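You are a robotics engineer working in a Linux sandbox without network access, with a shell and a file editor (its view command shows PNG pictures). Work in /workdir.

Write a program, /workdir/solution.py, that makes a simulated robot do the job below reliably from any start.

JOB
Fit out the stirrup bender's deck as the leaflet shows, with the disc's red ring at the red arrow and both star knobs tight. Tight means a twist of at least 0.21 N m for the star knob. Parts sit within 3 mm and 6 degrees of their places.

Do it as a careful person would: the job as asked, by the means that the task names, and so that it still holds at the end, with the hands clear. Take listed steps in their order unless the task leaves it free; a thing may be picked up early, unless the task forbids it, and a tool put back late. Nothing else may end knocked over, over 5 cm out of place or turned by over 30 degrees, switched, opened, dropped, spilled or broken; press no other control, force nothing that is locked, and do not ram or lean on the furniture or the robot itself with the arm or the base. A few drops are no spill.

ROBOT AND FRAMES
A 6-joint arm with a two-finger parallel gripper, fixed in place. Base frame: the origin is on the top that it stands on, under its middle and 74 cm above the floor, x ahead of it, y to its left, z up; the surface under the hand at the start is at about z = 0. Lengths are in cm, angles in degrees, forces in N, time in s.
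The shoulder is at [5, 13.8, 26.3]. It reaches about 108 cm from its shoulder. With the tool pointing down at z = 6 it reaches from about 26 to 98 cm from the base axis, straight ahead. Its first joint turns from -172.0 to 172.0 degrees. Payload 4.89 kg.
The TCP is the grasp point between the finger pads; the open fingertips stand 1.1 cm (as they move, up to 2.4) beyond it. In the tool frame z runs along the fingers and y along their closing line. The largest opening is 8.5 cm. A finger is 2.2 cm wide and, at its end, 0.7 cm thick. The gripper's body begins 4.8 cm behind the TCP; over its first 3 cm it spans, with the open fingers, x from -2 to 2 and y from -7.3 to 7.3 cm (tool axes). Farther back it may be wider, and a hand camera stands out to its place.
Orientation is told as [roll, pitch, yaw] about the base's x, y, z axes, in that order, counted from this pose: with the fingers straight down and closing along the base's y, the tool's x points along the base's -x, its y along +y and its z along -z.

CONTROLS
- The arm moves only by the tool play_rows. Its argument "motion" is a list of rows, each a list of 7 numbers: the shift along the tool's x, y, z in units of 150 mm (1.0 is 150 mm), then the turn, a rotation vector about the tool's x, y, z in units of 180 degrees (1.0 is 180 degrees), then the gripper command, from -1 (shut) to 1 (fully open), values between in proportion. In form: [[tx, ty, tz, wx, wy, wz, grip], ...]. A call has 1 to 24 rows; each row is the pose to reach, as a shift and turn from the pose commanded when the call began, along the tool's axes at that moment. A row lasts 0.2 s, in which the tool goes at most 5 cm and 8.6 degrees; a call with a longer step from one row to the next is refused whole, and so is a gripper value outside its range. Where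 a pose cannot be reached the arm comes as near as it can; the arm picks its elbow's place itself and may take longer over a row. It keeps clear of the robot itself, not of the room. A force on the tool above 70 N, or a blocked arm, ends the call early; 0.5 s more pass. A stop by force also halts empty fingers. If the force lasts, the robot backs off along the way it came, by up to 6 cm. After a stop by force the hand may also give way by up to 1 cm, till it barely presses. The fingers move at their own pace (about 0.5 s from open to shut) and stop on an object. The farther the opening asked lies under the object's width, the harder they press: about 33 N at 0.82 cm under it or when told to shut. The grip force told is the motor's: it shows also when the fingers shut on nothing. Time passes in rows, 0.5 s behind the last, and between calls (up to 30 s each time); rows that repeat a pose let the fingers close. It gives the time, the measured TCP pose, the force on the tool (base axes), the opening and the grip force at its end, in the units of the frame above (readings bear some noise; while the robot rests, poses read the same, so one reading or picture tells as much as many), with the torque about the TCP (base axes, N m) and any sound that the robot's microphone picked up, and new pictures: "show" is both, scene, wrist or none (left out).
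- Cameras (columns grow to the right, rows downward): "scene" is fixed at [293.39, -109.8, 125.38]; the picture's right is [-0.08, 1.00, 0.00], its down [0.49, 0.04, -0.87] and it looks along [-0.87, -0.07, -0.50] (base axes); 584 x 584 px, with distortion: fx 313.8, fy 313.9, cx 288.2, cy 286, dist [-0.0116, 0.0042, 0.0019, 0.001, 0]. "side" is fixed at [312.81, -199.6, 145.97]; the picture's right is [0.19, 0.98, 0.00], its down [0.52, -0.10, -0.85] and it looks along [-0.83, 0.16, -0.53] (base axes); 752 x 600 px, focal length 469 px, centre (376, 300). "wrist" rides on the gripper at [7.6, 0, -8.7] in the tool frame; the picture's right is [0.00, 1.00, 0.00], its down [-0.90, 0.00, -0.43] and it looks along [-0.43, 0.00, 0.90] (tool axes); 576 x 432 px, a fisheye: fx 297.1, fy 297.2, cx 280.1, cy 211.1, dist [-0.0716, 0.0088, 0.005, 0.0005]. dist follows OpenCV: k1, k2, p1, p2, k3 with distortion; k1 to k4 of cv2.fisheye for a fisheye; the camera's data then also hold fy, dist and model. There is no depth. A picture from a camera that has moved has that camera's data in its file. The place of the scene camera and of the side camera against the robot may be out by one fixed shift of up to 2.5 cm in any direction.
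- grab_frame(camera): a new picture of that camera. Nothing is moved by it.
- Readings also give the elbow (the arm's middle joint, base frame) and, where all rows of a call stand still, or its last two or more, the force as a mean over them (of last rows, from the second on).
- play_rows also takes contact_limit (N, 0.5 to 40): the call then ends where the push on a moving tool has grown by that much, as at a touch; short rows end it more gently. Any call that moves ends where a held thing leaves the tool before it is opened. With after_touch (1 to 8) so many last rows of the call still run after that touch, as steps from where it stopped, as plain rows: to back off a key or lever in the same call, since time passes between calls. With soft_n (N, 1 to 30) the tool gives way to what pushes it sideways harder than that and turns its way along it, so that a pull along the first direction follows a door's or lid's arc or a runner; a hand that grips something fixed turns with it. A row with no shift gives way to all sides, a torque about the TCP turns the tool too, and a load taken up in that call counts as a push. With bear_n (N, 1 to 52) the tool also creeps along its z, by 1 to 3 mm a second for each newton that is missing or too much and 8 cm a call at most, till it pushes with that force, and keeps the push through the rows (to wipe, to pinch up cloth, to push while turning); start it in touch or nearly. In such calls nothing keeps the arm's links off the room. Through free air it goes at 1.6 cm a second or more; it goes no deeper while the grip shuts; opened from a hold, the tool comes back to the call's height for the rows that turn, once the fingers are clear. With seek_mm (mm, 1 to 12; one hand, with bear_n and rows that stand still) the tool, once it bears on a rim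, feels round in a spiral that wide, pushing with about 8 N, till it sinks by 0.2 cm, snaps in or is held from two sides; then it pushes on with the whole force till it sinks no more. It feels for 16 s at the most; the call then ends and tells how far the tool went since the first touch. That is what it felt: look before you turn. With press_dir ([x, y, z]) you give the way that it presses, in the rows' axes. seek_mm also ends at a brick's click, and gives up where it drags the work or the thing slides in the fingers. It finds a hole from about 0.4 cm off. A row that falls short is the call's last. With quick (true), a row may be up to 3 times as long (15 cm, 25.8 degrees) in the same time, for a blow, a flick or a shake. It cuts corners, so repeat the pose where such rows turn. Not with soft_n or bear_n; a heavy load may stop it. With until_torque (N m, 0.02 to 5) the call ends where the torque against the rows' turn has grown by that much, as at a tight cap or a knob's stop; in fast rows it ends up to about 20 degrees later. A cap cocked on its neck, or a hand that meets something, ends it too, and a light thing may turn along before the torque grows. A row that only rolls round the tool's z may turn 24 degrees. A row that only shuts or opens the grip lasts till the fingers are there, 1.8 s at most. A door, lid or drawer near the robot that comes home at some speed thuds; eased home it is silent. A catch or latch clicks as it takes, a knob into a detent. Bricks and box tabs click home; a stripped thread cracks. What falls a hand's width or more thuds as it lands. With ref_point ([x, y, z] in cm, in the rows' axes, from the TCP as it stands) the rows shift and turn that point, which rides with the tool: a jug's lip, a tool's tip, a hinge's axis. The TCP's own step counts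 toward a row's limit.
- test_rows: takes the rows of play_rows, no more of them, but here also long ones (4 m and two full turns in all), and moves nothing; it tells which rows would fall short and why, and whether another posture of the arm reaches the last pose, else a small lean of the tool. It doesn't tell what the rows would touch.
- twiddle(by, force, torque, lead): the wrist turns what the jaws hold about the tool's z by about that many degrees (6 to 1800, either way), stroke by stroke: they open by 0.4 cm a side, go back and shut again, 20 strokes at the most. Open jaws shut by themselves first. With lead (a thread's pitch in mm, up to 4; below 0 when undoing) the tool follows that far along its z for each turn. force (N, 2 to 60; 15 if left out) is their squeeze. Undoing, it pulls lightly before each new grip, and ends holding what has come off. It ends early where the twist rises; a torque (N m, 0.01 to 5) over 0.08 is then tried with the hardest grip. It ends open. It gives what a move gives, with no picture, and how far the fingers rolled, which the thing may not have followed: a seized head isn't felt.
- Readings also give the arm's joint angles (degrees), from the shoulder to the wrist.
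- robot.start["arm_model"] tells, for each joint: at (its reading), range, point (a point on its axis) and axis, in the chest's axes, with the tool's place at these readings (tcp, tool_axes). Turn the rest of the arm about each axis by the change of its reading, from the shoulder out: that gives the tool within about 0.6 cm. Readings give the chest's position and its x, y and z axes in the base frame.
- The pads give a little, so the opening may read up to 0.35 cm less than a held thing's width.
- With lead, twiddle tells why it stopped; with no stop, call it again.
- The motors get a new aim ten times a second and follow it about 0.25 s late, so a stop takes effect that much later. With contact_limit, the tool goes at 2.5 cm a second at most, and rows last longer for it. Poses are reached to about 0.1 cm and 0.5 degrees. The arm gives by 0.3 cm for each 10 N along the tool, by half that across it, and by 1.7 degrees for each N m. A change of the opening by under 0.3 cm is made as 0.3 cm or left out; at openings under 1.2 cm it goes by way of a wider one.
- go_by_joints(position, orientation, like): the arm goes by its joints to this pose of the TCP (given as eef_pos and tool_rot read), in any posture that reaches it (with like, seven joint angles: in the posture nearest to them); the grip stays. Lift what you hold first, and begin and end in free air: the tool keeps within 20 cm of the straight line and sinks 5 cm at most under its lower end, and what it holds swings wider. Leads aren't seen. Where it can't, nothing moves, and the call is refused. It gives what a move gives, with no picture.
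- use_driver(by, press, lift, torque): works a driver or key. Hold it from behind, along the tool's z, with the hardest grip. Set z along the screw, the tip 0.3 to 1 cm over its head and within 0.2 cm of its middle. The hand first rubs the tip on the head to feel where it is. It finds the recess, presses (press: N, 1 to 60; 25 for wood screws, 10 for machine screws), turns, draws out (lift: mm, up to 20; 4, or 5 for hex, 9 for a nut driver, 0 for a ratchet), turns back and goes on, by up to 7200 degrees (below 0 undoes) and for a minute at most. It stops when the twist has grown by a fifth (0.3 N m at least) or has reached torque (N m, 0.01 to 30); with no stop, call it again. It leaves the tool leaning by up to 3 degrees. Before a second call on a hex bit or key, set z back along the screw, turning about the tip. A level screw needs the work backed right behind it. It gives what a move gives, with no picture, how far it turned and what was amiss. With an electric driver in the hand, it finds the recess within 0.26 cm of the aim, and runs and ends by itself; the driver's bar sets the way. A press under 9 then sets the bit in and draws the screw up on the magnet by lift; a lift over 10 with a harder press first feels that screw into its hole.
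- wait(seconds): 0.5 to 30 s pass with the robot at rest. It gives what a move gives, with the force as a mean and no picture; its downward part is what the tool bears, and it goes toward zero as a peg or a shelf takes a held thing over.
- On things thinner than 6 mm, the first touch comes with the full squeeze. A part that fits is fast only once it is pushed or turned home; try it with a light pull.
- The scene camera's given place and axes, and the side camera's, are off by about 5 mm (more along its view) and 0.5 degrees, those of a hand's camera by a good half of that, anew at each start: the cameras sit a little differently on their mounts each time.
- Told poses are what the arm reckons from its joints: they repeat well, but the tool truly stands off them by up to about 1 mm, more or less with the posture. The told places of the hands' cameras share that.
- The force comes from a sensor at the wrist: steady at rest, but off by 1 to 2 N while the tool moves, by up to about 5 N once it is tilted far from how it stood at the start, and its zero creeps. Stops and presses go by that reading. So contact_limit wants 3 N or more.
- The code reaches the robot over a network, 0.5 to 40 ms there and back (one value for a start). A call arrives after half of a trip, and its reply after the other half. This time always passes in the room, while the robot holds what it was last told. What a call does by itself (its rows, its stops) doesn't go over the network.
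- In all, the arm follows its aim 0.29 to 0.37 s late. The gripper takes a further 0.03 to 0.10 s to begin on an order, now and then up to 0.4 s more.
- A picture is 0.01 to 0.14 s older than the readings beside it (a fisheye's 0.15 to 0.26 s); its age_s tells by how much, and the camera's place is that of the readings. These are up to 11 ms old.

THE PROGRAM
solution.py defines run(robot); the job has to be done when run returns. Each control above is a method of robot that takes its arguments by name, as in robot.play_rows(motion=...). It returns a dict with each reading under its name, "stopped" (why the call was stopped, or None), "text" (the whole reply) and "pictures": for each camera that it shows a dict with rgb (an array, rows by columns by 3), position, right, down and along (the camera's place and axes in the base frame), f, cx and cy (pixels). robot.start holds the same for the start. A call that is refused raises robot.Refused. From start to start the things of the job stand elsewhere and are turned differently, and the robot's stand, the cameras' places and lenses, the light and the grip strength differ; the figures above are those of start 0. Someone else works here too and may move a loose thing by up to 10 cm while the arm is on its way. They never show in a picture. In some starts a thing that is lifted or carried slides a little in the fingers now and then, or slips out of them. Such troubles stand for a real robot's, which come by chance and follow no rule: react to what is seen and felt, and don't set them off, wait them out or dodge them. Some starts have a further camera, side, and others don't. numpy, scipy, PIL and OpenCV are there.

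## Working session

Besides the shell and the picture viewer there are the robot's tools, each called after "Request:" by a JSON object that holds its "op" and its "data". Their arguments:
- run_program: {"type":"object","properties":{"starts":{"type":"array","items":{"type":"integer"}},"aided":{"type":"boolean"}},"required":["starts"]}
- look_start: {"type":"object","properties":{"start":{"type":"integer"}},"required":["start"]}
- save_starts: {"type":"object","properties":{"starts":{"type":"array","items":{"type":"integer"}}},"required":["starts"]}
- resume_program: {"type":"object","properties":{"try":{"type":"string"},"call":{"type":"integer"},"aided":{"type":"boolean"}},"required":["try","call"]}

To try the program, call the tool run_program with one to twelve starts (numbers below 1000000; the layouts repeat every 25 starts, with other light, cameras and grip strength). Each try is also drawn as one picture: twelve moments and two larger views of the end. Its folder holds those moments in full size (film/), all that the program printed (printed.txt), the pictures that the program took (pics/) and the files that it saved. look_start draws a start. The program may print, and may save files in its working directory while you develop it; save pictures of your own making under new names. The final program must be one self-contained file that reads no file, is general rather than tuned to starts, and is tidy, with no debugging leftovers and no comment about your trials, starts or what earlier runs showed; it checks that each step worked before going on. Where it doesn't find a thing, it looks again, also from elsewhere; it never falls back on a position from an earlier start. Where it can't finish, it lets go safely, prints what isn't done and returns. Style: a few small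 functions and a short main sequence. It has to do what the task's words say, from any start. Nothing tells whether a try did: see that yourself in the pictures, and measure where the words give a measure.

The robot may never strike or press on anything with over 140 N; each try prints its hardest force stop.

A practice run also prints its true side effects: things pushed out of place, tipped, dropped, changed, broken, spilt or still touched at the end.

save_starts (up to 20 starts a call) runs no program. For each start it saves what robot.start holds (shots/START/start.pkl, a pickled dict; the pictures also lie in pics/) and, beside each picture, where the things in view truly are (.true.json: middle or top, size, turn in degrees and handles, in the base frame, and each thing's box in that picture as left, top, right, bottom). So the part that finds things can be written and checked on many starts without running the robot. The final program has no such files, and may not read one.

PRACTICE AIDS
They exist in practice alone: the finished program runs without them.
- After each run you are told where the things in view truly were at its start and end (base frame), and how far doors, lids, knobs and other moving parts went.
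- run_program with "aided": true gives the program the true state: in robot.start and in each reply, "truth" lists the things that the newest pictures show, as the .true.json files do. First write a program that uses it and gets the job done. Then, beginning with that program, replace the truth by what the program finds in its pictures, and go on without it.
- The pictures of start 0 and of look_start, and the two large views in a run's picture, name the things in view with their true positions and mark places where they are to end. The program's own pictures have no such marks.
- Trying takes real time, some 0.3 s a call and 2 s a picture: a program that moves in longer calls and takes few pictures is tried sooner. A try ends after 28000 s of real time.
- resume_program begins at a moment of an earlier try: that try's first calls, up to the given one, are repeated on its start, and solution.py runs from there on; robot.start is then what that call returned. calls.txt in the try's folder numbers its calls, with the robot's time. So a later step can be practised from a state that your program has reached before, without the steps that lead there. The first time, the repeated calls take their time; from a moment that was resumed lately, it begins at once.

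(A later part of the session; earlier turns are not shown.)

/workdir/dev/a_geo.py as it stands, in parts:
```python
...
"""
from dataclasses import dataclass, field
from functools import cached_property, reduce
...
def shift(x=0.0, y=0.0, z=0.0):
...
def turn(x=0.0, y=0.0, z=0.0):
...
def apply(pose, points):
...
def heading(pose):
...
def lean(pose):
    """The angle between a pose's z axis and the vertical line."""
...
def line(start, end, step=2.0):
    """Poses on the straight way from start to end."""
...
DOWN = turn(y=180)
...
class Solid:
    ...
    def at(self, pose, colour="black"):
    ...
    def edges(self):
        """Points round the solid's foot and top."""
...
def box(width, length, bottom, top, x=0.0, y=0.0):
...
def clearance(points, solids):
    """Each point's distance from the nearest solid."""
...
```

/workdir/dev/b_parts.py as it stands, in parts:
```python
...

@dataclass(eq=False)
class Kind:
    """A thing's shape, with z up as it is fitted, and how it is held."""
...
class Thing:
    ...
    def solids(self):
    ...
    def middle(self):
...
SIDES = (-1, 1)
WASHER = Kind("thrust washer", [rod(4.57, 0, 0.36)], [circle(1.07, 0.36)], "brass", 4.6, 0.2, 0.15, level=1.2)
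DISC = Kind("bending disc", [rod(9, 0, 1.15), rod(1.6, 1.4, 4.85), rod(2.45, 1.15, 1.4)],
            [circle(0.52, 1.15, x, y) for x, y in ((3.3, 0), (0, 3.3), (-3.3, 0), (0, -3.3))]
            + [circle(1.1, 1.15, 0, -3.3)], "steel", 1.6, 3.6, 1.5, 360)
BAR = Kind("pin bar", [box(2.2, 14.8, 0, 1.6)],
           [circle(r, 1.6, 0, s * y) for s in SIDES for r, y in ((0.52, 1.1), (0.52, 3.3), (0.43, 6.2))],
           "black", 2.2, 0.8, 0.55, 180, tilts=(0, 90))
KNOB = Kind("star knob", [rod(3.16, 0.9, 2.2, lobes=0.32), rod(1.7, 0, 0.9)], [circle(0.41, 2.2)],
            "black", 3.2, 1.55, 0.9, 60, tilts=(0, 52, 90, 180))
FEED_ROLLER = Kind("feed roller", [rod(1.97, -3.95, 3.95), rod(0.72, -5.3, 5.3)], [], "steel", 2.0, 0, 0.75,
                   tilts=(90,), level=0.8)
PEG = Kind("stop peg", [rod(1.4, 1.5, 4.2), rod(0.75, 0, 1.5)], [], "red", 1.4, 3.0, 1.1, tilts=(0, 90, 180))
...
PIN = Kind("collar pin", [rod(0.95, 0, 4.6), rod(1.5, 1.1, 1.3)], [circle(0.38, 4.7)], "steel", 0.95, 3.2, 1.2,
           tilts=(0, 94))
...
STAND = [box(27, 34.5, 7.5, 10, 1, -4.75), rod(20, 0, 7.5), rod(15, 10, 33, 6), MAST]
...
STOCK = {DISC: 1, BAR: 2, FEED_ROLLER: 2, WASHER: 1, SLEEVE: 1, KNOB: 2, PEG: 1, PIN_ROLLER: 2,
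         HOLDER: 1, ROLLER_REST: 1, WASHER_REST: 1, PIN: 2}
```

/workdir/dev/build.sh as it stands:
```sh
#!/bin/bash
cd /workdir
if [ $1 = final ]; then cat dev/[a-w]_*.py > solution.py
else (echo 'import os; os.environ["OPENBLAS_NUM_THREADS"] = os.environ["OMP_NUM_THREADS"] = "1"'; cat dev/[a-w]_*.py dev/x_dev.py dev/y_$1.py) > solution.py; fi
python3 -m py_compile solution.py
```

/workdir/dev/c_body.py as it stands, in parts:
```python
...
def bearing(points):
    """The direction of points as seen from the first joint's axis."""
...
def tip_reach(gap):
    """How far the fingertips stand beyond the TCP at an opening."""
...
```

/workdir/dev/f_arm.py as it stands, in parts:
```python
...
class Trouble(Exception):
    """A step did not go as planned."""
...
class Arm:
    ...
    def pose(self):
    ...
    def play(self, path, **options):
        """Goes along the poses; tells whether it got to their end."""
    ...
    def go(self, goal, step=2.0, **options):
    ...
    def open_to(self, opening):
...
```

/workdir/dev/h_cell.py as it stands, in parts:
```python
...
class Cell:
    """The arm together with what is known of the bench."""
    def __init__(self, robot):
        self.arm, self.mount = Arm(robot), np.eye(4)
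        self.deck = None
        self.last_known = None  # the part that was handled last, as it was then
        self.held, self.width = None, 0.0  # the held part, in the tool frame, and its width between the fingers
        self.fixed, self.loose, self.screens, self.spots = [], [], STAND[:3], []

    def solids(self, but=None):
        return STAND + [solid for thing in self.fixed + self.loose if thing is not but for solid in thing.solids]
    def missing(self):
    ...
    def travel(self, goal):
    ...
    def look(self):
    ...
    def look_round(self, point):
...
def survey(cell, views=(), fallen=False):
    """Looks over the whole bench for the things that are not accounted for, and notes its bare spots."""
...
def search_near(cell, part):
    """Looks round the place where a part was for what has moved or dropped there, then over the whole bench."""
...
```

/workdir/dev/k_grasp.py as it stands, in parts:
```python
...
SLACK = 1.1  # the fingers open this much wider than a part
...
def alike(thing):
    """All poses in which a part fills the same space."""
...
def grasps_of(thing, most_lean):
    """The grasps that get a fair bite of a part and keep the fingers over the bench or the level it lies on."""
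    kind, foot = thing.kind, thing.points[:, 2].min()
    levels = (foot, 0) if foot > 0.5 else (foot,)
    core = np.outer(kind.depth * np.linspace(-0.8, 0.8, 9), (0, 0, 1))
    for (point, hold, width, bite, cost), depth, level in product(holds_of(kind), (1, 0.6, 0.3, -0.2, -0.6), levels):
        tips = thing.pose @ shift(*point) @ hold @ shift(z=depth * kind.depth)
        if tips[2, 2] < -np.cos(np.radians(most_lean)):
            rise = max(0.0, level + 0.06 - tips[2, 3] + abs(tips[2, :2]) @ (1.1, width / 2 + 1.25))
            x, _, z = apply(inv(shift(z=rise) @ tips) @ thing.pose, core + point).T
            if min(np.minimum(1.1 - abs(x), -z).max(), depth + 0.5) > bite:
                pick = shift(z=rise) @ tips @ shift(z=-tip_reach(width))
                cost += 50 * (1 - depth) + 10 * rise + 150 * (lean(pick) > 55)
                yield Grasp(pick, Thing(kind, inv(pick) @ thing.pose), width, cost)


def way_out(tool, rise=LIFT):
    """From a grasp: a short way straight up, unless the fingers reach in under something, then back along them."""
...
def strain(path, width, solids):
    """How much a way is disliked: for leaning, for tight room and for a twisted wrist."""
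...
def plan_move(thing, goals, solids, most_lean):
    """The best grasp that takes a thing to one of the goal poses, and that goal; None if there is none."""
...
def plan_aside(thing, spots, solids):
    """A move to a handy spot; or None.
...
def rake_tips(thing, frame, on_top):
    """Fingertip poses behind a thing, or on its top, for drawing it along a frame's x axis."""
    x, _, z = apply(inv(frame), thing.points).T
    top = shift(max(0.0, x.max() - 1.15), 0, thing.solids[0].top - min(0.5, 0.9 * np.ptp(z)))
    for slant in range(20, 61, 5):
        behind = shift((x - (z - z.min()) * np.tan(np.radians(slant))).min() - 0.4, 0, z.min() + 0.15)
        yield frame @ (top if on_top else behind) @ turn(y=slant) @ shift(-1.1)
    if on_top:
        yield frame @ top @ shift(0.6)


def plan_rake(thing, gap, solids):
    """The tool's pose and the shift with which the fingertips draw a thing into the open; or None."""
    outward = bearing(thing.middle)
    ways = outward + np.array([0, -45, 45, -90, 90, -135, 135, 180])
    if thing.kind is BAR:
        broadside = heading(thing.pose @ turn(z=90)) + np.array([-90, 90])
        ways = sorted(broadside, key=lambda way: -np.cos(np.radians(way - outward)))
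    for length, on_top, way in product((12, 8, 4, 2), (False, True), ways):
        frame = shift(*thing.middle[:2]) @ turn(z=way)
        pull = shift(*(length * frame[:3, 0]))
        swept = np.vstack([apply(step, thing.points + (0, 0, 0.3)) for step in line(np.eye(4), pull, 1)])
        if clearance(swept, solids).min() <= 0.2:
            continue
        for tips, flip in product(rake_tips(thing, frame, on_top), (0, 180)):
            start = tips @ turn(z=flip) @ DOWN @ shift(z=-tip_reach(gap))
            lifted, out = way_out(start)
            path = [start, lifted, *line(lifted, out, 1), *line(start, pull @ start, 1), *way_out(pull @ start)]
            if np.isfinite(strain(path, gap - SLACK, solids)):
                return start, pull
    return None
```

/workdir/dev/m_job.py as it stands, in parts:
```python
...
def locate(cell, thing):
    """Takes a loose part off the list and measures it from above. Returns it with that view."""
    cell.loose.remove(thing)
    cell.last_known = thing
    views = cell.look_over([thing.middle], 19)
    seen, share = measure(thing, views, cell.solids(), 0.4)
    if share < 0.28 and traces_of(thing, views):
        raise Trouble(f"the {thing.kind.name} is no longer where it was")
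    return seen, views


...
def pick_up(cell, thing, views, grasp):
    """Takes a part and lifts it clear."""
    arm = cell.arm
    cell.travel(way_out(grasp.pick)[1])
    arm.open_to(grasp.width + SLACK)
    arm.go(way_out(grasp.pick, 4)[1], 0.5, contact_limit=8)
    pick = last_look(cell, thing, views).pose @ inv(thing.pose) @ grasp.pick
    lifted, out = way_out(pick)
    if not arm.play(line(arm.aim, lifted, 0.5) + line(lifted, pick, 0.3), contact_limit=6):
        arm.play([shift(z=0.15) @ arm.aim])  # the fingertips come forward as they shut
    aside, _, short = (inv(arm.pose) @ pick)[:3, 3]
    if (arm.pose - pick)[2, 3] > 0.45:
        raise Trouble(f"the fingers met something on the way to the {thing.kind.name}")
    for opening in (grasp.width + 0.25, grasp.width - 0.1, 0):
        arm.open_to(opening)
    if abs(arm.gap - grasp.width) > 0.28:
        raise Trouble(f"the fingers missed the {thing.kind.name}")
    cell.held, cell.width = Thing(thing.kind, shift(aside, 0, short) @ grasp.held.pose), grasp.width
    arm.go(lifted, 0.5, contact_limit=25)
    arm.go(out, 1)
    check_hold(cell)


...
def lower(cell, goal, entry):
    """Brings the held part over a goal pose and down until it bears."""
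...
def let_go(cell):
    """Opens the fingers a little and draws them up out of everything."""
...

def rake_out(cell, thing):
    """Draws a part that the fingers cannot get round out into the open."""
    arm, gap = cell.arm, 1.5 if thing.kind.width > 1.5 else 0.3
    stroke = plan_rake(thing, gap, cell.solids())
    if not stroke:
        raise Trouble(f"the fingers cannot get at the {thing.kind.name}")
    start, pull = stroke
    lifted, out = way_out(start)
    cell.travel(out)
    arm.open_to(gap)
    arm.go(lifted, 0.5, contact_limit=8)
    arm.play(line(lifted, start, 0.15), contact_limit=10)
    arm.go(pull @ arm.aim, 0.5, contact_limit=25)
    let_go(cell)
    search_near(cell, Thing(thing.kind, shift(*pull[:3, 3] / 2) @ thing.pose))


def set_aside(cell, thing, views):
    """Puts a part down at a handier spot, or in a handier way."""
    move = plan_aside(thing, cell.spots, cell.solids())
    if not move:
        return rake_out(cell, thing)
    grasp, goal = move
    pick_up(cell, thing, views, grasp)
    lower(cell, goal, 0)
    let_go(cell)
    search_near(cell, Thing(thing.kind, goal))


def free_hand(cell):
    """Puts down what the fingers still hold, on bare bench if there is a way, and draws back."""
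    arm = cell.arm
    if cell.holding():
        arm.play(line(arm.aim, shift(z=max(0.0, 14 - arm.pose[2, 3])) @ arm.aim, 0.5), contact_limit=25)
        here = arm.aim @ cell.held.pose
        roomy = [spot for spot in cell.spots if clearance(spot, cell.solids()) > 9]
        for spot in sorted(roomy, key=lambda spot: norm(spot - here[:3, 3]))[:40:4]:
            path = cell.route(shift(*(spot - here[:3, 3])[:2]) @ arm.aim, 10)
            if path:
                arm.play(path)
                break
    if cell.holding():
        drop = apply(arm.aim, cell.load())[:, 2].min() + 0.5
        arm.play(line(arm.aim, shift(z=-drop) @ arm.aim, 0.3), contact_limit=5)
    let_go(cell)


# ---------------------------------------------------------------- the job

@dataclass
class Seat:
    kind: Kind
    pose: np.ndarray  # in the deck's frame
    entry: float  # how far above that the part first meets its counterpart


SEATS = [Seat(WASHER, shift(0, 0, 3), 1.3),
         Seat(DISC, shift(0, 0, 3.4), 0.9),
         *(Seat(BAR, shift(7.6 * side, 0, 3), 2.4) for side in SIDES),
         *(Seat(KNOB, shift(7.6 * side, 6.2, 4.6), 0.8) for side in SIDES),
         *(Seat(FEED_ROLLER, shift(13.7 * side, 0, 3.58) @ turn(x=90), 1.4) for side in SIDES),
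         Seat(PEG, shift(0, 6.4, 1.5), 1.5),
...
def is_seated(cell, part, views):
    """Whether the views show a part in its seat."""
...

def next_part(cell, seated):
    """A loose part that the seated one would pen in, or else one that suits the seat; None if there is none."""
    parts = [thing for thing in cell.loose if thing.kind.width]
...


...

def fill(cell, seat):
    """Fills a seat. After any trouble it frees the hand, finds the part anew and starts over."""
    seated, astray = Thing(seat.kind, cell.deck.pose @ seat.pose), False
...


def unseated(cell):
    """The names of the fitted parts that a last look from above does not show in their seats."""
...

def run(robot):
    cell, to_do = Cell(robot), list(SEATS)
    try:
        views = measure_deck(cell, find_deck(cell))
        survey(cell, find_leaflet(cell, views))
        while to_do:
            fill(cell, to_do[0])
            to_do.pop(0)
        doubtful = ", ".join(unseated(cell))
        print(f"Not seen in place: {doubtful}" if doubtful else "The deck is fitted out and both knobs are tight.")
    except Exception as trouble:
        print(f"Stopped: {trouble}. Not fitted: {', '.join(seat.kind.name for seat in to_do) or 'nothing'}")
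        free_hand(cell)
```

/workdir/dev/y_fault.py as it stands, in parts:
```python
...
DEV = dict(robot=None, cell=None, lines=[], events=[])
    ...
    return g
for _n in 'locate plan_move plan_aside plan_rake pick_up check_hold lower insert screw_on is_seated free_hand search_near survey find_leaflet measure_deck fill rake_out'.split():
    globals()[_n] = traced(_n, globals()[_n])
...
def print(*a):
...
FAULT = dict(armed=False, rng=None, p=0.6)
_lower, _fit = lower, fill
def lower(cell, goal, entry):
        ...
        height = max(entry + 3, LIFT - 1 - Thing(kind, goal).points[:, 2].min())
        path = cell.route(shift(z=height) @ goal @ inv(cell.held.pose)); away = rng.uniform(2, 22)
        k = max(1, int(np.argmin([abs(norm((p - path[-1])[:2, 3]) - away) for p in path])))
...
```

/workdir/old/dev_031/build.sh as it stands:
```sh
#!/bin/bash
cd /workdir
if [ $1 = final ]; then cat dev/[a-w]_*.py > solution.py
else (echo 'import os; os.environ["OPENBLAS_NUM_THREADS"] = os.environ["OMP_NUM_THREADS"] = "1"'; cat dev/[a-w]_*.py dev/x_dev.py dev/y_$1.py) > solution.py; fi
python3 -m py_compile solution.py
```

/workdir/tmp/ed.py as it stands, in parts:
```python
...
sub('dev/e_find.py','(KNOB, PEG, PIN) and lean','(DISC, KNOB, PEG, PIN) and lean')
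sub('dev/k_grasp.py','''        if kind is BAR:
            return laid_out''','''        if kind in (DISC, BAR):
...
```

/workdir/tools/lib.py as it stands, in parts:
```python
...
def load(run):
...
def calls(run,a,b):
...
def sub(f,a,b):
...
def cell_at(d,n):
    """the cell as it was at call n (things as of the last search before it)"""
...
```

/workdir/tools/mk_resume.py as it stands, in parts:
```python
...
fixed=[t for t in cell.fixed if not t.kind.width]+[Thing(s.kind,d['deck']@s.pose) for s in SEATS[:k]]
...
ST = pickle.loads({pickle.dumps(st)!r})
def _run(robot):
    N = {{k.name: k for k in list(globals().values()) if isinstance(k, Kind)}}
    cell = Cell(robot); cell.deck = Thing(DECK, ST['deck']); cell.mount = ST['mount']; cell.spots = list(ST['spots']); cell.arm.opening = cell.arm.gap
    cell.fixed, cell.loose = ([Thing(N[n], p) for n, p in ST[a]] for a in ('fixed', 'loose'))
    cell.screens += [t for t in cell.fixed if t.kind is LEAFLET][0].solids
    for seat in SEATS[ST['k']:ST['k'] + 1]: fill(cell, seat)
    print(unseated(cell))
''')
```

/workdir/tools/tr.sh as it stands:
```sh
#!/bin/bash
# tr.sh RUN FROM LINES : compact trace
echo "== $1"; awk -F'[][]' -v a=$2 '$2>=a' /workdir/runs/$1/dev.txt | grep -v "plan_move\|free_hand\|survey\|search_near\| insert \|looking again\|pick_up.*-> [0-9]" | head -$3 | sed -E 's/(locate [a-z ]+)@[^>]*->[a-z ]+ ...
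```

View /workdir/tmp/a.png

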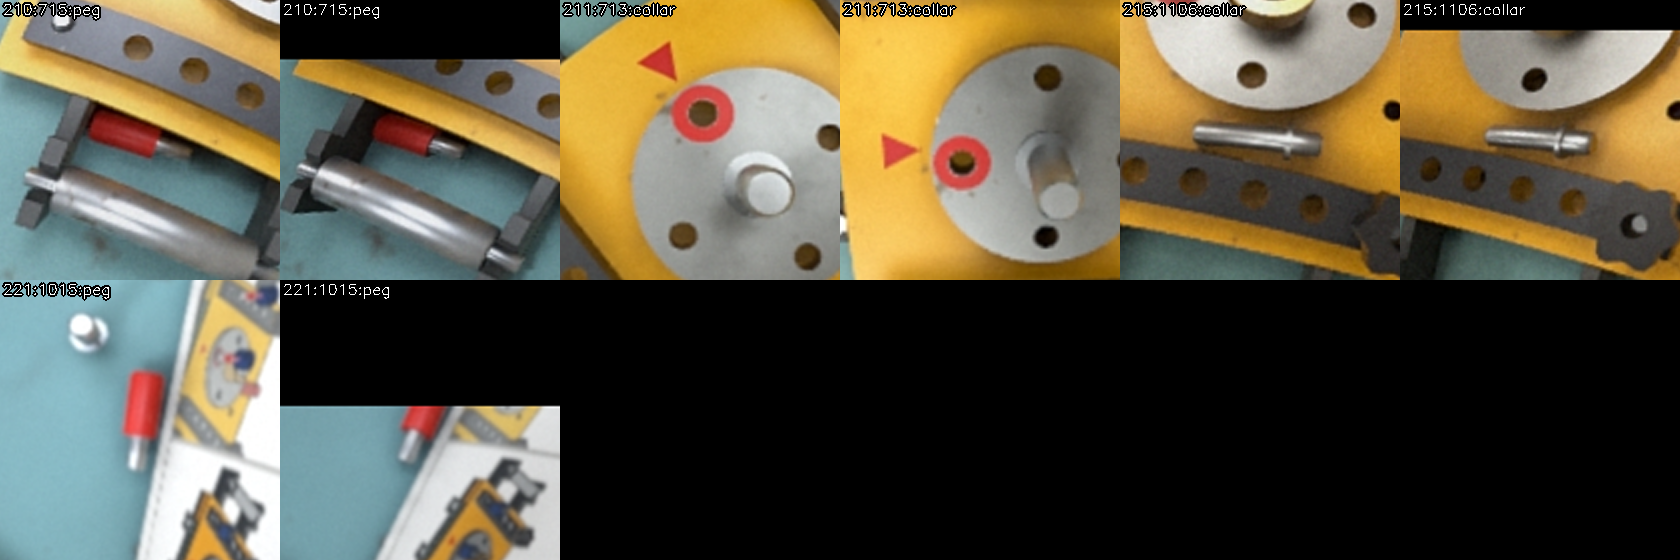

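```bash
cd /workdir && tools/tr.sh 030_start210 480 22; tools/tr.sh 030_start221 1000 14; tools/tr.sh 030_start216 1085 14; tools/tr.sh 030_start211 440 24; python3 tools/t_aside.py 030_start210:715:peg 030_start215:1106:collar 030_start221:1015:peg
```

```text
== 030_start210
[482] check_hold -> @[-13.73 0.02 7.95]t90 true-est [ 0.12 -0.02 0.05] tilt 58
[485] lower 1.40 -> @[-13.73 -0. 3.59]t90
[489] is_seated @[-13.7 0. 3.58]t90 -> True
[489] fill  ->
[493] locate @[24.99 12.31 1.79]t90 true-est [ 0.01 -0.03 0.01] tilt 11
[505] check_hold -> @[24.97 12.35 9.77]t90 true-est [ 0.12 -0.07 0.03] tilt 11
[508] check_hold -> @[13.73 0.06 8. ]t90 true-est [0.07 0.03 0. ] tilt 11
[511] lower 1.40 -> @[13.72 -0. 3.59]t90
[515] is_seated @[13.7 0. 3.58]t90 -> True
[515] fill  ->
[519] locate @[ 45.35 -13.13 2.86]t0 true-est [ 0.04 -0.1 0.1 ] tilt 0
[532] check_hold -> @[ 44.25 -13.06 10.88]t0 true-est [ 0.04 -0.06 -0.02] tilt 0
[535] INJECT @[12.04 2.67 18.94]t8 6
[555] find  True -> @[10.89 -2.45 0.7 ]t90 true-est [ 0.05 -0. 0. ] tilt 90
[558] locate @[10.55 -2.45 0.7 ]t90 true-est [ 0.43 -0. 0. ] tilt 90
[558] plan_aside @[10.55 -2.45 0.7 ]t90 -> None
[558] plan_rake @[10.55 -2.45 0.7 ]t90 0.30 -> None
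[558] rake_out @[10.55 -2.45 0.7 ]t90 RAISED the fingers cannot get at the 
[575] find  True -> @[10.87 -2.44 0.7 ]t90 true-est [ 0.06 -0.02 0. ] tilt 90
[578] locate @[10.66 -2.41 0.7 ]t90 true-est [ 0.21 -0.05 0. ] tilt 90
[578] plan_aside @[10.66 -2.41 0.7 ]t90 -> None
[578] plan_rake @[10.66 -2.41 0.7 ]t90 0.30 -> None
== 030_start221
[1015] find  True -> @[ 0.76 22.64 0.7 ]t90 true-est [-0.01 -0.06 0. ] tilt 90
[1018] locate @[ 0.79 22.65 0.7 ]t90 true-est [-0.04 -0.09 0. ] tilt 90
[1018] plan_aside @[ 0.79 22.65 0.7 ]t90 -> None
[1018] plan_rake @[ 0.79 22.65 0.7 ]t90 0.30 ->
[1039] find  True -> @[ 0.87 22.66 0.7 ]t90 true-est [-0.01 -0.1 0. ] tilt 90
[1039] rake_out @[ 0.79 22.65 0.7 ]t90 ->
[1042] locate @[ 0.83 22.66 0.7 ]t90 true-est [ 0.03 -0.11 0. ] tilt 90
[1042] plan_aside @[ 0.83 22.66 0.7 ]t90 -> None
[1042] plan_rake @[ 0.83 22.66 0.7 ]t90 0.30 ->
[1063] find  True -> @[ 0.84 22.65 0.7 ]t90 true-est [ 0.01 -0.09 -0. ] tilt 90
[1063] rake_out @[ 0.83 22.66 0.7 ]t90 ->
[1066] locate @[ 0.83 22.66 0.7 ]t90 true-est [ 0.03 -0.11 -0. ] tilt 90
[1066] plan_aside @[ 0.83 22.66 0.7 ]t90 -> None
[1066] plan_rake @[ 0.83 22.66 0.7 ]t90 0.30 ->
== 030_start216
[1087] check_hold -> @[-48.15 11.38 9.25]t0 true-est [0. 0.03 0.06] tilt 0
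[1090] INJECT @[-5.09 4.18 13.03]t25 25
[1110] find  True -> @[-4.55 3.8 4.48]t90 true-est [-0.1 0.02 0.02] tilt 90
[1113] locate @[-4.57 3.81 4.48]t90 true-est [-0.07 0.02 0.02] tilt 90
[1113] plan_aside @[-4.57 3.81 4.48]t90 -> grasp(l42 w3.0 c6)
[1120] pick_up @[-4.57 3.81 4.48]t90 grasp(l42 w3.0 c6) RAISED the fingers met something on the way to the 
[1138] find  True -> @[-4.56 3.81 4.48]t90 true-est [-0.08 0.01 0.02] tilt 90
[1141] locate @[-4.57 3.8 4.48]t90 true-est [-0.07 0.03 0.02] tilt 90
[1141] plan_aside @[-4.57 3.8 4.48]t90 -> grasp(l42 w3.0 c6)
[1148] pick_up @[-4.57 3.8 4.48]t90 grasp(l42 w3.0 c6) RAISED the fingers met something on the way to the 
[1166] find  True -> @[-4.57 3.81 4.49]t90 true-est [-0.07 0.01 0.02] tilt 90
[1169] locate @[-4.55 3.83 4.49]t90 true-est [-0.09 -0. 0.02] tilt 90
[1169] plan_aside @[-4.55 3.83 4.49]t90 -> grasp(l42 w3.0 c6)
[1176] pick_up @[-4.55 3.83 4.49]t90 grasp(l42 w3.0 c6) RAISED the fingers met something on the way to the 
== 030_start211
[450] find  True -> @[28.28 17.4 1.52]t89 true-est [-0.09 -0.01 -0.03] tilt 56
[450] find roller rest False -> roller rest@[27.85 14.44 0.24]t0
[453] locate @[28.29 17.39 1.52]t89 true-est [-0.09 -0.01 -0.03] tilt 56
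[465] check_hold -> @[26.09 16.2 9.52]t89 true-est [ 0.1 0.18 -0.12] tilt 56
[467] lower 1.40 RAISED stopped in row 10: the held thing left the tool; the commanded pose is now the measured one
[486] find  True -> @[13.78 -0.51 0.98]t90 true-est [-0.1 0.51 2.61] tilt 56
[489] locate @[13.76 -0.77 0.98]t90 true-est [-0.09 0.76 2.61] tilt 56
[501] check_hold -> @[13.77 -0.49 9.03]t90 true-est [0.01 0.58 2.66] tilt 57
[504] check_hold -> @[13.71 -0.01 8.01]t90 true-est [-0.03 0.6 2.68] tilt 57
[508] lower 1.40 -> @[13.74 -0.01 2.59]t90
[512] is_seated @[13.7 0. 3.58]t90 -> True
[512] fill  ->
[516] locate @[22.54 -9.06 2.85]t0 true-est [0.03 0.05 0.09] tilt 0
[528] check_hold -> @[22.46 -9.05 10.81]t0 true-est [0.01 0.04 0.04] tilt 0
[531] INJECT @[ 9.05 2.8 12.94]t23 23
[551] find  True -> @[13.58 2.97 0.7 ]t90 true-est [-0.05 -0. -0. ] tilt 90
[554] locate @[13.59 2.76 0.7 ]t90 true-est [-0.08 0.1 -0. ] tilt 90
[554] plan_aside @[13.59 2.76 0.7 ]t90 -> None
[554] plan_rake @[13.59 2.76 0.7 ]t90 0.30 -> None
[554] rake_out @[13.59 2.76 0.7 ]t90 RAISED the fingers cannot get at the 
[571] find  True -> @[13.27 2.93 1.35]t180 true-est [-0.49 0.06 -1.4 ] tilt 90
[574] locate @[13.27 2.93 1.35]t180 RAISED the  is no longer where it was
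[591] find  True -> @[13.55 2.96 0.7 ]t90 true-est [-0.02 0.01 0. ] tilt 90
[594] locate @[13.56 3.1 0.7 ]t90 true-est [-0.03 -0.1 0. ] tilt 90
030_start210:715:peg [10.9 -2.4  0.7] [64.8 25.1  0.7] t90 clear 0.1 -> None 11s
  rake None
030_start215:1106:collar [5.4 0.8 3.7] [49.4 28.2  3.7] t94 clear 0.0 -> None 34s
  rake None
030_start221:1015:peg [ 0.8 22.6  0.7] [44.8 50.2  0.7] t90 clear -0.2 -> None 12s
  rake (np.float64(19.999999999999993), array([45.51, 49.6 ,  3.54]), array([ 6.33, -4.89,  0.  ]))
```

```bash
cd /workdir && grep -h "plan_rake" runs/029_start217/dev.txt runs/032_start305/dev.txt; python3 - <<'E'
exec(open('/workdir/tools/lib.py').read())
import re
calls('030_start221',1021,1025)
for r in ('029_start217','032_start305'):
    n=int(re.search(r'\[(\d+)\] plan_rake',open(f'runs/{r}/dev.txt').read()).group(1)); print(r); calls(r,n+4,n+8)
d=load('030_start221'); cell=cell_at(d,1015); th=[t for t in cell.loose if t.kind is PEG][0]
for t in cell.fixed+cell.loose:
    c=clearance(th.points,t.solids).min()
    if c<5: print(t.kind.name,c.round(2),apply(inv(d['deck']),t.pose[:3,3]))
E
```

```text
[119] plan_rake pin bar@[-35.2 -8.05 0.79]t0 1.50 -> 0s
[208] plan_rake pin bar@[-43.1 -2.06 0.81]t0 1.50 -> 0s
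1021 1819.0 play 2 [47.4, 48.13, 11.51] [0.0, 19.9, -37.6] F [0.5, 1.1, 1.6] M [-0.19, -0.03, 0.06] 0.4 0.0  
1022 1822.4 play 14 [45.46, 49.64, 5.04] [-0.1, 19.9, -37.6] F [0.3, 1.3, 0.6] M [-0.18, 0.0, 0.09] 0.4 0.1  
1023 1825.2 play 10 [45.52, 49.67, 3.98] [0.0, 19.9, -37.6] F [-0.4, 1.1, 1.9] M [-0.2, -0.13, 0.05] 0.4 0.0  ['stopped in row 10: the force on the tool changed by as much as was asked; the commanded po']
1024 1829.2 play 17 [51.84, 44.75, 3.96] [-0.1, 19.9, -37.6] F [-0.5, 0.9, 0.8] M [-0.14, -0.09, 0.05] 0.4 0.1  
1025 1830.2 play 2 [51.79, 44.76, 5.38] [0.0, 19.9, -37.6] F [-0.1, 0.8, 1.4] M [-0.16, -0.07, 0.03] 0.4 0.0  
029_start217
123 199.7 play 17 [3.88, 15.01, 5.16] [-0.1, 40.0, 81.0] F [-1.3, 0.6, 0.1] M [-0.07, -0.17, 0.15] 1.49 0.1  
124 202.5 play 11 [3.94, 15.15, 3.72] [0.0, 39.9, 81.0] F [-2.0, 1.8, 4.8] M [-0.08, -0.1, 0.14] 1.49 0.3  
125 207.1 play 20 [5.46, 24.57, 3.75] [-0.1, 40.4, 80.9] F [-1.4, -0.7, 14.1] M [-0.16, -0.12, 0.14] 1.49 0.9  
126 208.7 play 5 [5.75, 26.88, 3.68] [-0.1, 40.5, 81.0] F [-2.6, -2.7, 7.5] M [-0.17, -0.17, 0.17] 1.49 0.8  
127 209.8 play 2 [5.77, 26.91, 5.06] [-0.1, 40.1, 81.0] F [-1.4, 0.2, -0.1] M [-0.01, -0.18, 0.17] 1.49 0.0  
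032_start305
212 322.9 play 16 [5.76, 15.91, 5.26] [0.2, 35.0, 107.1] F [-0.5, -0.1, -0.2] M [-0.04, -0.03, 0.03] 1.48 0.0  
213 325.6 play 10 [5.78, 15.94, 3.82] [0.1, 35.0, 107.1] F [-1.0, 1.0, 0.5] M [-0.03, -0.07, 0.06] 1.48 0.0  
214 330.3 play 20 [2.99, 25.09, 3.81] [0.2, 35.1, 107.1] F [0.0, -2.2, 3.5] M [-0.08, -0.04, 0.02] 1.48 0.6  
215 332.0 play 5 [2.28, 27.32, 3.81] [0.2, 35.1, 107.1] F [-0.4, -1.9, 4.7] M [-0.07, 0.0, 0.03] 1.52 0.7  
216 333.1 play 2 [2.25, 27.37, 5.2] [0.2, 34.9, 107.1] F [-0.6, -0.6, -0.5] M [0.0, -0.05, 0.04] 1.48 0.0  
leaflet 0.6 [ 1.79 23.94  0.01]
leaflet's prop -0.22 [ 1.79 23.94  0.01]
collar pin 1.66 [-1.74 19.76 -0.01]
stop peg -0.0 [ 3.59 22.97  0.7 ]
```

```bash
cd /workdir && python3 - <<'E'
exec(open('/workdir/tools/lib.py').read())
import re
k='dev/k_grasp.py'; s=open(k).read()
a=s.index('def plan_rake')
s=s[:a]+'''def plan_rake(thing, gap, solids, square):
    """The tool's pose and the shift with which the fingertips draw a thing into the open; or None.

    A bar goes broadside, anything else along or diagonally to the given heading.
    """
    ways = heading(thing.pose @ turn(z=90)) + np.array([-90, 90]) if thing.kind is BAR else square + 45 * np.arange(8)
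    ways = sorted(ways, key=lambda way: -np.cos(np.radians(way - bearing(thing.middle))))
    body = thing.points + (0, 0, 0.3)
    least = min(0.2, clearance(body, solids).min() - 0.15)
    for length, on_top, way in product((12, 8, 4, 2), (False, True), ways):
        frame = shift(*thing.middle[:2]) @ turn(z=way)
        pull = shift(*(length * frame[:3, 0]))
        if clearance(np.vstack([apply(step, body) for step in line(np.eye(4), pull, 1)]), solids).min() <= least:
            continue
        for aside, tips, flip in product((0, -0.25, 0.25, -0.5, 0.5), rake_tips(thing, frame, on_top), (0, 180)):
            start = tips @ shift(y=aside) @ turn(z=flip) @ DOWN @ shift(z=-tip_reach(gap))
            lifted, out = way_out(start)
            path = [start, lifted, *line(lifted, out, 1), *line(start, pull @ start, 1), *way_out(pull @ start)]
            if np.isfinite(strain(path, gap - SLACK, solids)):
                return start, pull
    return None


'''
open(k,'w').write(s)
sub(k,"rise = max(0.0, level + 0.06 - tips[2, 3]","rise = max(0.0, level + margin - tips[2, 3]")
sub(k,"    levels = (foot, 0) if foot > 0.5 else (foot,)\n","    levels, margin = (foot, 0) if foot > 0.5 else (foot,), 0.16 if kind is BAR else 0.06\n")
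E
cat > tools/t_rake.py <<'E'
exec(open('/workdir/tools/lib.py').read())
for a in sys.argv[1:]:
    r,n,name,*more=a.split(':'); d=load(r); cell=cell_at(d,int(n)); D=inv(d['deck'])
    ths=[t for t in cell.loose if name in t.kind.name]; th=min(ths,key=lambda t:clearance(t.points,cell.solids(but=t)).min()) if name!='bar' else min(ths,key=lambda t:norm(t.middle))
    cell.loose.remove(th); t0=time.time()
    if more: cell.fixed=[t for t in cell.fixed if t.kind is not FEED_ROLLER]; m=plan_aside(th,cell.spots,cell.solids()); print(' aside',m and (lean(m[0].pick),m[0].width))
    gap=1.5 if th.kind.width>1.5 else 0.1
    k=plan_rake(th,gap,cell.solids(),heading(cell.deck.pose))
    print(a,apply(D,th.middle).round(1),'rake',k and (round(lean(k[0])),apply(D@k[0],(0,0,tip_reach(gap))).round(2),(D[:3,:3]@k[1][:3,3]).round(1)),f'{time.time()-t0:.0f}s')
E
(python3 tools/t_rake.py 030_start210:715:peg 030_start210:715:peg:x 030_start215:1106:collar 029_start217:118:bar > tmp/o1 & python3 tools/t_rake.py 030_start221:1015:peg 030_start211:554:peg:x 030_start216:1113:sleeve 032_start305:207:bar; wait; cat tmp/o1)
```

```text
030_start221:1015:peg [ 0.8 22.6  0.7] rake (0, array([ 3.09, 22.64,  0.9 ]), array([12.,  0.,  0.])) 1s
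 aside None
030_start211:554:peg:x [13.6  3.   0.7] rake (50, array([13.31,  3.24,  1.74]), array([ 8.5, -8.5, -0. ])) 13s
030_start216:1113:sleeve [-4.5  3.8  4.5] rake (20, array([-4.3 ,  3.51,  5.85]), array([-0., 12.,  0.])) 1s
032_start305:207:bar [-43.1  -2.1   0.8] rake (35, array([-42.83,  -2.96,   1.74]), array([-3.5, 11.5,  0. ])) 0s
030_start210:715:peg [10.9 -2.4  0.7] rake None 5s
 aside None
030_start210:715:peg:x [10.9 -2.4  0.7] rake (0, array([11.48, -2.43,  0.9 ]), array([12.,  0.,  0.])) 12s
030_start215:1106:collar [5.4 0.8 3.7] rake (20, array([ 5.43, -3.31,  3.53]), array([0., 4., 0.])) 3s
029_start217:118:bar [-35.2  -8.1   0.8] rake (40, array([-35.32,  -8.88,   1.8 ]), array([ 1.9, 11.8,  0. ])) 0s
```

```bash
cd /workdir && python3 - <<'E'
exec(open('/workdir/tools/lib.py').read())
k='dev/k_grasp.py'
sub(k,'''    top = shift(max(0.0, x.max() - 1.15), 0, thing.solids[0].top - min(0.5, 0.9 * np.ptp(z)))
''','''    front, _, height = apply(inv(frame), thing.solids[0].edges()).max(0)
    top = shift(max(0.0, front - 1.15), 0, height - min(0.5, 0.9 * np.ptp(z)))
''')
m='dev/m_job.py'; s=open(m).read()
a,b=s.index('def rake_out'),s.index('def free_hand')
s=s[:a]+'''def set_aside(cell, thing, views):
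    """Puts a part down at a handier spot, or in a handier way. Tells whether the fingers got round it."""
    move = plan_aside(thing, cell.spots, cell.solids() + cell.snags)
    if move:
        grasp, goal = move
        pick_up(cell, thing, views, grasp)
        lower(cell, goal, 0)
        let_go(cell)
        search_near(cell, Thing(thing.kind, goal))
    return bool(move)


def hems_in(part, thing):
    return clearance(thing.points, part.solids).min() < 2.5


def make_room(cell, thing):
    """Sets aside a loose part or a fitted feed roller that hems a thing in. Tells whether it did."""
    for part in cell.loose + [part for part in cell.fixed if part.kind is FEED_ROLLER]:
        others = cell.solids(but=part) + thing.solids
        if part.kind.width and hems_in(part, thing) and plan_aside(part, cell.spots, others):
            cell.loose.append(thing)
            return set_aside(cell, *locate(cell, part))
    return False


def rake_out(cell, thing):
    """Draws a part out into the open with the fingertips. Tells whether they got at it."""
    arm, gap = cell.arm, 1.5 if thing.kind.width > 1.5 else 0.1
    stroke = plan_rake(thing, gap, cell.solids(but=thing), heading(cell.deck.pose))
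    if stroke:
        start, pull = stroke
        lifted, out = way_out(start)
        cell.travel(out)
        arm.open_to(gap)
        arm.go(lifted, 0.5, contact_limit=8)
        if not arm.play(line(lifted, start, 0.15), contact_limit=10):
            arm.play([shift(z=-0.2) @ arm.aim])  # after a stop the hand barely presses
        arm.go(pull @ arm.aim, 0.5, contact_limit=25)
        let_go(cell)
        search_near(cell, Thing(thing.kind, shift(*pull[:3, 3] / 2) @ thing.pose))
    return bool(stroke)


'''+s[b:]
a,b=s.index('def next_part'),s.index('def unseated')
s=s[:a]+'''def open_seats(cell):
    return [seat for seat in SEATS if not any(
        part.kind is seat.kind and np.allclose(part.pose, cell.deck.pose @ seat.pose) for part in cell.fixed)]


def next_part(cell, seated):
    """A loose part that the seated one would hem in, or else one that suits the seat; None if there is none."""
    parts = [thing for thing in cell.loose if thing.kind.width]
    in_the_way = [part for part in parts if hems_in(seated, part)]
    return next(iter(in_the_way + [part for part in parts[::-1] if part.kind is seated.kind]), None)


def seek_part(cell, seated):
    """The part to handle next for a seat. If none is known it searches the bench, then the seat itself."""
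    if not next_part(cell, seated):
        survey(cell, fallen=True)
    if not next_part(cell, seated):
        search_near(cell, seated)
    if not next_part(cell, seated):
        raise LookupError(f"the {seated.kind.name} could not be found")
    return next_part(cell, seated)


def work_on(cell, seat):
    """Takes a part to the seat or, if it cannot go there in one move, makes it easier to get at."""
    seated = Thing(seat.kind, cell.deck.pose @ seat.pose)
    thing, views = locate(cell, seek_part(cell, seated))
    most_lean = 2 if seat.kind is KNOB else 25
    move = thing.kind is seat.kind and plan_move(thing, alike(seated), cell.solids() + cell.snags, most_lean)
    if move:
        grasp, goal = move
        pick_up(cell, thing, views, grasp)
        (screw_on if seat.kind is KNOB else insert)(cell, goal, seat.entry)
        let_go(cell)
        if not (is_seated(cell, seated, [cell.look()]) or is_seated(cell, seated, cell.look_round(seated.middle))):
            raise Trouble(f"the {seat.kind.name} is not in its seat")
        cell.fixed.append(seated)
        cell.snags = []
    elif not (set_aside(cell, thing, views) or make_room(cell, thing) or rake_out(cell, thing)):
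        cell.snags = []
        raise Trouble(f"the fingers cannot get at the {thing.kind.name}")


def fit_out(cell):
    """Fills the seats in their order. After any trouble it frees the hand, finds the part anew and starts over."""
    tries, astray = Counter(), False
    while open_seats(cell):
        seat = open_seats(cell)[0]
        tries[seat] += 1
        if tries[seat] > 12:
            raise Trouble(f"the {seat.kind.name} could not be fitted")
        try:
            if astray:
                astray = False
                search_near(cell, cell.last_known)
            work_on(cell, seat)
        except (Trouble, cell.arm.robot.Refused) as trouble:
            print(f"{seat.kind.name}: {trouble}; looking again")
            free_hand(cell)
            astray = True


'''+s[b:]
open(m,'w').write(s)
sub(m,'''    cell, to_do = Cell(robot), list(SEATS)
''','''    cell = Cell(robot)
''')
sub(m,'''        while to_do:
            fill(cell, to_do[0])
            to_do.pop(0)
''','''        fit_out(cell)
''')
sub(m,"for seat in to_do)","for seat in open_seats(cell))")
sub(m,"@dataclass\nclass Seat","@dataclass(eq=False)\nclass Seat")
sub(m,'''    """Takes a loose part off the list and measures it from above. Returns it with that view."""
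    cell.loose.remove(thing)
''','''    """Takes a part off the cell's lists and measures it from above. Returns it with that view."""
    (cell.loose if thing in cell.loose else cell.fixed).remove(thing)
''')
sub(m,'''> 0.45:
        raise Trouble(f"the fingers met''','''> 0.45:
        cell.snags += [box(1, 0.7, 1.7, 2.4, 0, side * (arm.gap / 2 + 0.35)).at(pick) for side in SIDES]
        raise Trouble(f"the fingers met''')
sub('dev/h_cell.py','''[], [], STAND[:3], []
''','''[], [], STAND[:3], []
        self.snags = []  # places that the fingertips failed to reach
''')
sub('dev/a_geo.py','from dataclasses','from collections import Counter\nfrom dataclasses')
for f in ('dev/y_main.py','dev/y_fault.py'): sub(f,'measure_deck fill rake_out','measure_deck make_room rake_out')
s=open('dev/y_fault.py').read(); s=s[:s.index('def fill(')].replace('_lower, _fit = lower, fill','_lower, _fit, _work = lower, fit_out, work_on')+'''def work_on(cell, seat):
    if FAULT['rng'] is None: FAULT['rng'] = np.random.default_rng(int(abs(cell.mount[0, 3]) * 1e6))
    if seat not in FAULT:
        FAULT[seat] = 1; FAULT['armed'] = FAULT['rng'].random() < {DISC: .2, WASHER: .4, KNOB: .25, FEED_ROLLER: .3}.get(seat.kind, .5)
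    _work(cell, seat)
def fit_out(cell):
    while open_seats(cell):
        try: _fit(cell)
        except (Trouble, LookupError) as e:
            seat = open_seats(cell)[0]; builtins.print('FAILED', seat.kind.name, DEV['robot'].n, e); free_hand(cell)
            if seat.kind in (WASHER, DISC, BAR, PIN): raise
            STOCK[seat.kind] -= 1; SEATS.remove(seat)
'''
open('dev/y_fault.py','w').write(s.replace('rng.uniform(2, 22)','rng.uniform(0, 22)'))
sub('tools/mk_resume.py',"    for seat in SEATS[ST['k']:ST['k'] + 1]: fill(cell, seat)\n","    del SEATS[ST['k'] + 1:]\n    for k in set(cell.missing()) - {{SEATS[-1].kind}}: STOCK[k] = [t.kind for t in cell.fixed + cell.loose].count(k)\n    fit_out(cell)\n")
E
python3 tools/mk_resume.py 030_start210 555 8
```

```text
(no output)
```

Request:
{"op": "resume_program", "data": {"try": "030_start210", "call": 555, "aided": true}}

```text
start 210: the program ran to its end; ended at 1570 s after 245 calls; force stops 0; side effects: none; picture: runs/035_start210/film.png
truly, at the start (base frame, cm): thrust washer middle [28.6, 34.3, 1.4], turned 17.0 degrees; bending disc middle [47.9, 9.2, 2.5], turned -7.0 degrees; centre sleeve middle [26.4, 27.1, 1.3], turned -179.0 degrees; small pin bar middle [14.8, 40.0, 0.8], turned 79.0 degrees; collar pin middle [61.8, 13.8, 2.4], turned 89.0 degrees; pin roller middle [37.5, 28.5, 1.3], turned -104.0 degrees; feed roller middle [78.9, 39.8, 1.8], turned 65.0 degrees; small pin bar middle [39.1, 40.0, 0.8], turned 178.0 degrees; collar pin middle [70.8, 9.3, 2.4], turned 4.0 degrees; pin roller middle [66.6, 43.4, 1.3], turned 90.0 degrees; feed roller middle [81.0, 44.3, 1.8], turned 65.0 degrees; star knob middle [93.3, 24.2, 1.1], turned 6.0 degrees
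truly, at the end (base frame, cm): bending disc middle [54.0, 27.5, 5.9], turned 0.0 degrees; centre sleeve middle [26.4, 27.1, 1.3], turned -179.0 degrees; angle stop peg middle [54.0, 33.9, 3.7], turned -13.0 degrees; small pin bar middle [46.4, 27.5, 3.8], turned -180.0 degrees; collar pin middle [61.8, 13.8, 2.4], turned 89.0 degrees; pin roller middle [58.0, 0.5, 1.3], turned -149.0 degrees; feed roller middle [67.7, 27.5, 3.6], turned 180.0 degrees; small pin bar middle [61.6, 27.5, 3.8], turned 180.0 degrees; collar pin middle [70.8, 9.3, 2.4], turned 4.0 degrees; pin roller middle [66.6, 43.4, 1.3], turned 90.0 degrees; feed roller middle [40.3, 27.5, 3.6], turned 180.0 degrees; star knob middle [61.6, 33.7, 5.7], turned 71.0 degrees; star knob middle [46.4, 33.7, 5.7], turned -3.0 degrees; pin holder middle [81.0, 30.5, 0.8], turned 0.0 degrees; roller rest middle [80.0, 42.1, 1.0], turned -25.0 degrees; washer rest middle [28.6, 34.3, 0.6], turned 17.0 degrees
[]
362s 245 calls
VERDICT ok 0.14
```

```bash
cd /workdir && tools/tr.sh 035_start210 0 60 | grep -v "check_hold\|is_seated" ; grep -n "fill\|collar" runs/030_start215/dev.txt | awk -F'[][]' '$2>=900 && $2<1130' | cut -c1-110 | head; python3 tools/mk_resume.py 030_start221 1015 8
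```

```text
== 035_start210
[4] locate @[10.66 -2.4 0.7 ]t90 true-est [ 0.2 -0.05 0. ] tilt 90
[4] plan_aside @[10.66 -2.4 0.7 ]t90 -> None
[4] plan_aside @[13.7 0. 3.58]t90 -> grasp(l0 w2.0 c0)
[7] locate @[13.74 0.02 3.58]t90 true-est [ 0.05 -0.03 0.02] tilt 11
[7] plan_aside @[13.74 0.02 3.58]t90 -> grasp(l0 w2.0 c0)
[25] lower -> @[ -9.97 -28.99 1. ]t90
[44] find  True -> @[ -9.95 -28.96 0.99]t90 true-est [ 0.03 -0.04 0.01] tilt 11
[44] make_room @[10.66 -2.4 0.7 ]t90 -> True
[47] locate @[10.67 -2.5 0.7 ]t90 true-est [0.41 0.06 0. ] tilt 90
[47] plan_aside @[10.67 -2.5 0.7 ]t90 -> None
[47] make_room @[10.67 -2.5 0.7 ]t90 -> False
[47] plan_rake @[10.67 -2.5 0.7 ]t90 0.10 0.02 ->
[73] find  True -> @[12.33 -2.51 0.7 ]t90 true-est [ 0.11 -0.05 0. ] tilt 90
[73] rake_out @[10.67 -2.5 0.7 ]t90 -> True
[76] locate @[12.32 -2.5 0.7 ]t90 true-est [ 0.13 -0.05 0. ] tilt 90
[76] plan_aside @[12.32 -2.5 0.7 ]t90 -> None
[76] make_room @[12.32 -2.5 0.7 ]t90 -> False
[76] plan_rake @[12.32 -2.5 0.7 ]t90 0.10 0.02 ->
[102] find  True -> @[13.34 -2.59 0.7 ]t90 true-est [ 0.1 -0.07 0. ] tilt 90
[102] rake_out @[12.32 -2.5 0.7 ]t90 -> True
[105] locate @[13.34 -2.62 0.7 ]t90 true-est [ 0.1 -0.03 0. ] tilt 90
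[105] plan_aside @[13.34 -2.62 0.7 ]t90 -> grasp(l0 w1.4 c5)
[124] lower -> @[ 3.56 -16.23 0.69]t90
[143] find  True -> @[ 3.53 -16.12 0.7 ]t90 true-est [ 0.03 -0.05 -0. ] tilt 90
[146] locate @[ -9.94 -28.96 0.99]t90 true-est [ 0.02 -0.04 0.01] tilt 11
[164] lower 1.40 -> @[13.72 -0.01 3.63]t90
[172] locate @[ 3.53 -16.16 0.7 ]t90 true-est [ 0.04 -0.01 -0. ] tilt 90
[172] plan_aside @[ 3.53 -16.16 0.7 ]t90 -> grasp(l40 w1.4 c9)
[191] lower -> @[ -9.95 -28.96 2.9 ]t0
[210] find  True -> @[-10. -28.89 2.85]t0 true-est [ 0.08 -0.11 0.1 ] tilt 0
[213] locate @[-10. -28.9 2.85]t0 true-est [ 0.08 -0.1 0.1 ] tilt 0
[231] lower 1.50 -> @[0.03 6.37 4.34]t0
216:[915] find collar pin True -> collar pin@[ 20.06 -25.06 2.29]t0 true-est [0.14 0.12 0.1 ] tilt 0 23s
217:[915] search_near collar pin@[ 20. -25. 2.29]t0 -> 33s
218:[918] locate collar pin@[ 20.06 -25.06 2.29]t0 -> collar pin@[ 20.08 -25.07 2.29]t0 true-est [0.13 0.13 0.
219:[918] plan_move collar pin@[ 20.08 -25.07 2.29]t0 -> grasp(l0 w0.9 c0) 1s
220:[930] check_hold -> collar pin@[ 20.1 -25.05 10.3 ]t0 true-est [0.1 0.01 0.09] tilt 0 1s
221:[930] pick_up collar pin@[ 20.08 -25.07 2.29]t0 grasp(l0 w0.9 c0) -> 10s
222:[933] check_hold -> collar pin@[ 0.03 -3.33 10.08]t0 true-est [0.12 0.13 0.01] tilt 0 1s
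223:[936] lower 1.20 -> collar pin@[ 0.04 -3.31 5.81]t0 10s
224:[936] insert 1.20 -> collar pin@[ 0.04 -3.31 5.81]t0 10s
225:[940] is_seated collar pin@[ 0. -3.3 5.8]t0 -> True 0s
```

Request:
{"op": "resume_program", "data": {"try": "030_start221", "call": 1015, "aided": true}}

```text
start 221: the program ran to its end; ended at 2148 s after 233 calls; force stops 0; side effects: dk knob2 on the floor; picture: runs/036_start221/film.png
truly, at the start (base frame, cm): thrust washer middle [25.5, 22.8, 1.4], turned 23.0 degrees; bending disc middle [36.3, 5.6, 2.5], turned 59.0 degrees; centre sleeve middle [16.6, 50.5, 1.3], turned -110.0 degrees; angle stop peg middle [66.3, 23.5, 2.2], turned 9.0 degrees; small pin bar middle [15.3, 29.8, 0.8], turned 3.0 degrees; collar pin middle [42.3, 47.2, 2.4], turned 123.0 degrees; feed roller middle [57.4, 39.8, 1.8], turned 62.0 degrees; small pin bar middle [1.3, 24.7, 0.8], turned 15.0 degrees; collar pin middle [69.6, 36.1, 2.4], turned 102.0 degrees; pin roller middle [47.4, 15.8, 1.3], turned -125.0 degrees; feed roller middle [59.8, 44.2, 1.8], turned 62.0 degrees; star knob middle [72.4, 19.9, 1.1], turned 134.0 degrees; star knob middle [85.1, 35.6, 1.1], turned -101.0 degrees; washer rest middle [25.5, 22.8, 0.6], turned 23.0 degrees; bending deck leaflet middle [45.5, 60.8, 13.3], turned 3.0 degrees; roller rest middle [58.5, 42.0, 1.0], turned -28.0 degrees
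truly, at the end (base frame, cm): bending disc middle [44.0, 27.5, 5.9], turned 0.0 degrees; angle stop peg middle [44.0, 33.9, 3.7], turned -127.0 degrees; small pin bar middle [51.6, 27.5, 3.8], turned 0.0 degrees; collar pin middle [58.1, 6.6, 2.4], turned 71.0 degrees; pin roller middle [86.8, 27.5, 1.3], turned -29.0 degrees; feed roller middle [57.7, 27.5, 3.6], turned 180.0 degrees; small pin bar middle [36.4, 27.5, 3.8], turned 0.0 degrees; pin roller middle [47.4, 15.8, 1.3], turned -125.0 degrees; feed roller middle [30.3, 27.6, 3.6], turned 180.0 degrees; star knob middle [36.4, 33.7, 5.7], turned 150.0 degrees; pin holder middle [71.0, 30.5, 0.8], turned 0.0 degrees; roller rest middle [58.6, 42.1, 1.0], turned -28.0 degrees; washer rest middle [24.3, 21.7, 0.6], turned 19.0 degrees; bending deck leaflet middle [45.5, 60.8, 13.3], turned 3.0 degrees
stop peg: stopped in row 6: the held thing left the tool; the commanded pose is now the measured one; looking again
['star knob']
302s 233 calls
VERDICT [('star knob', 15.2)] 0.11
```

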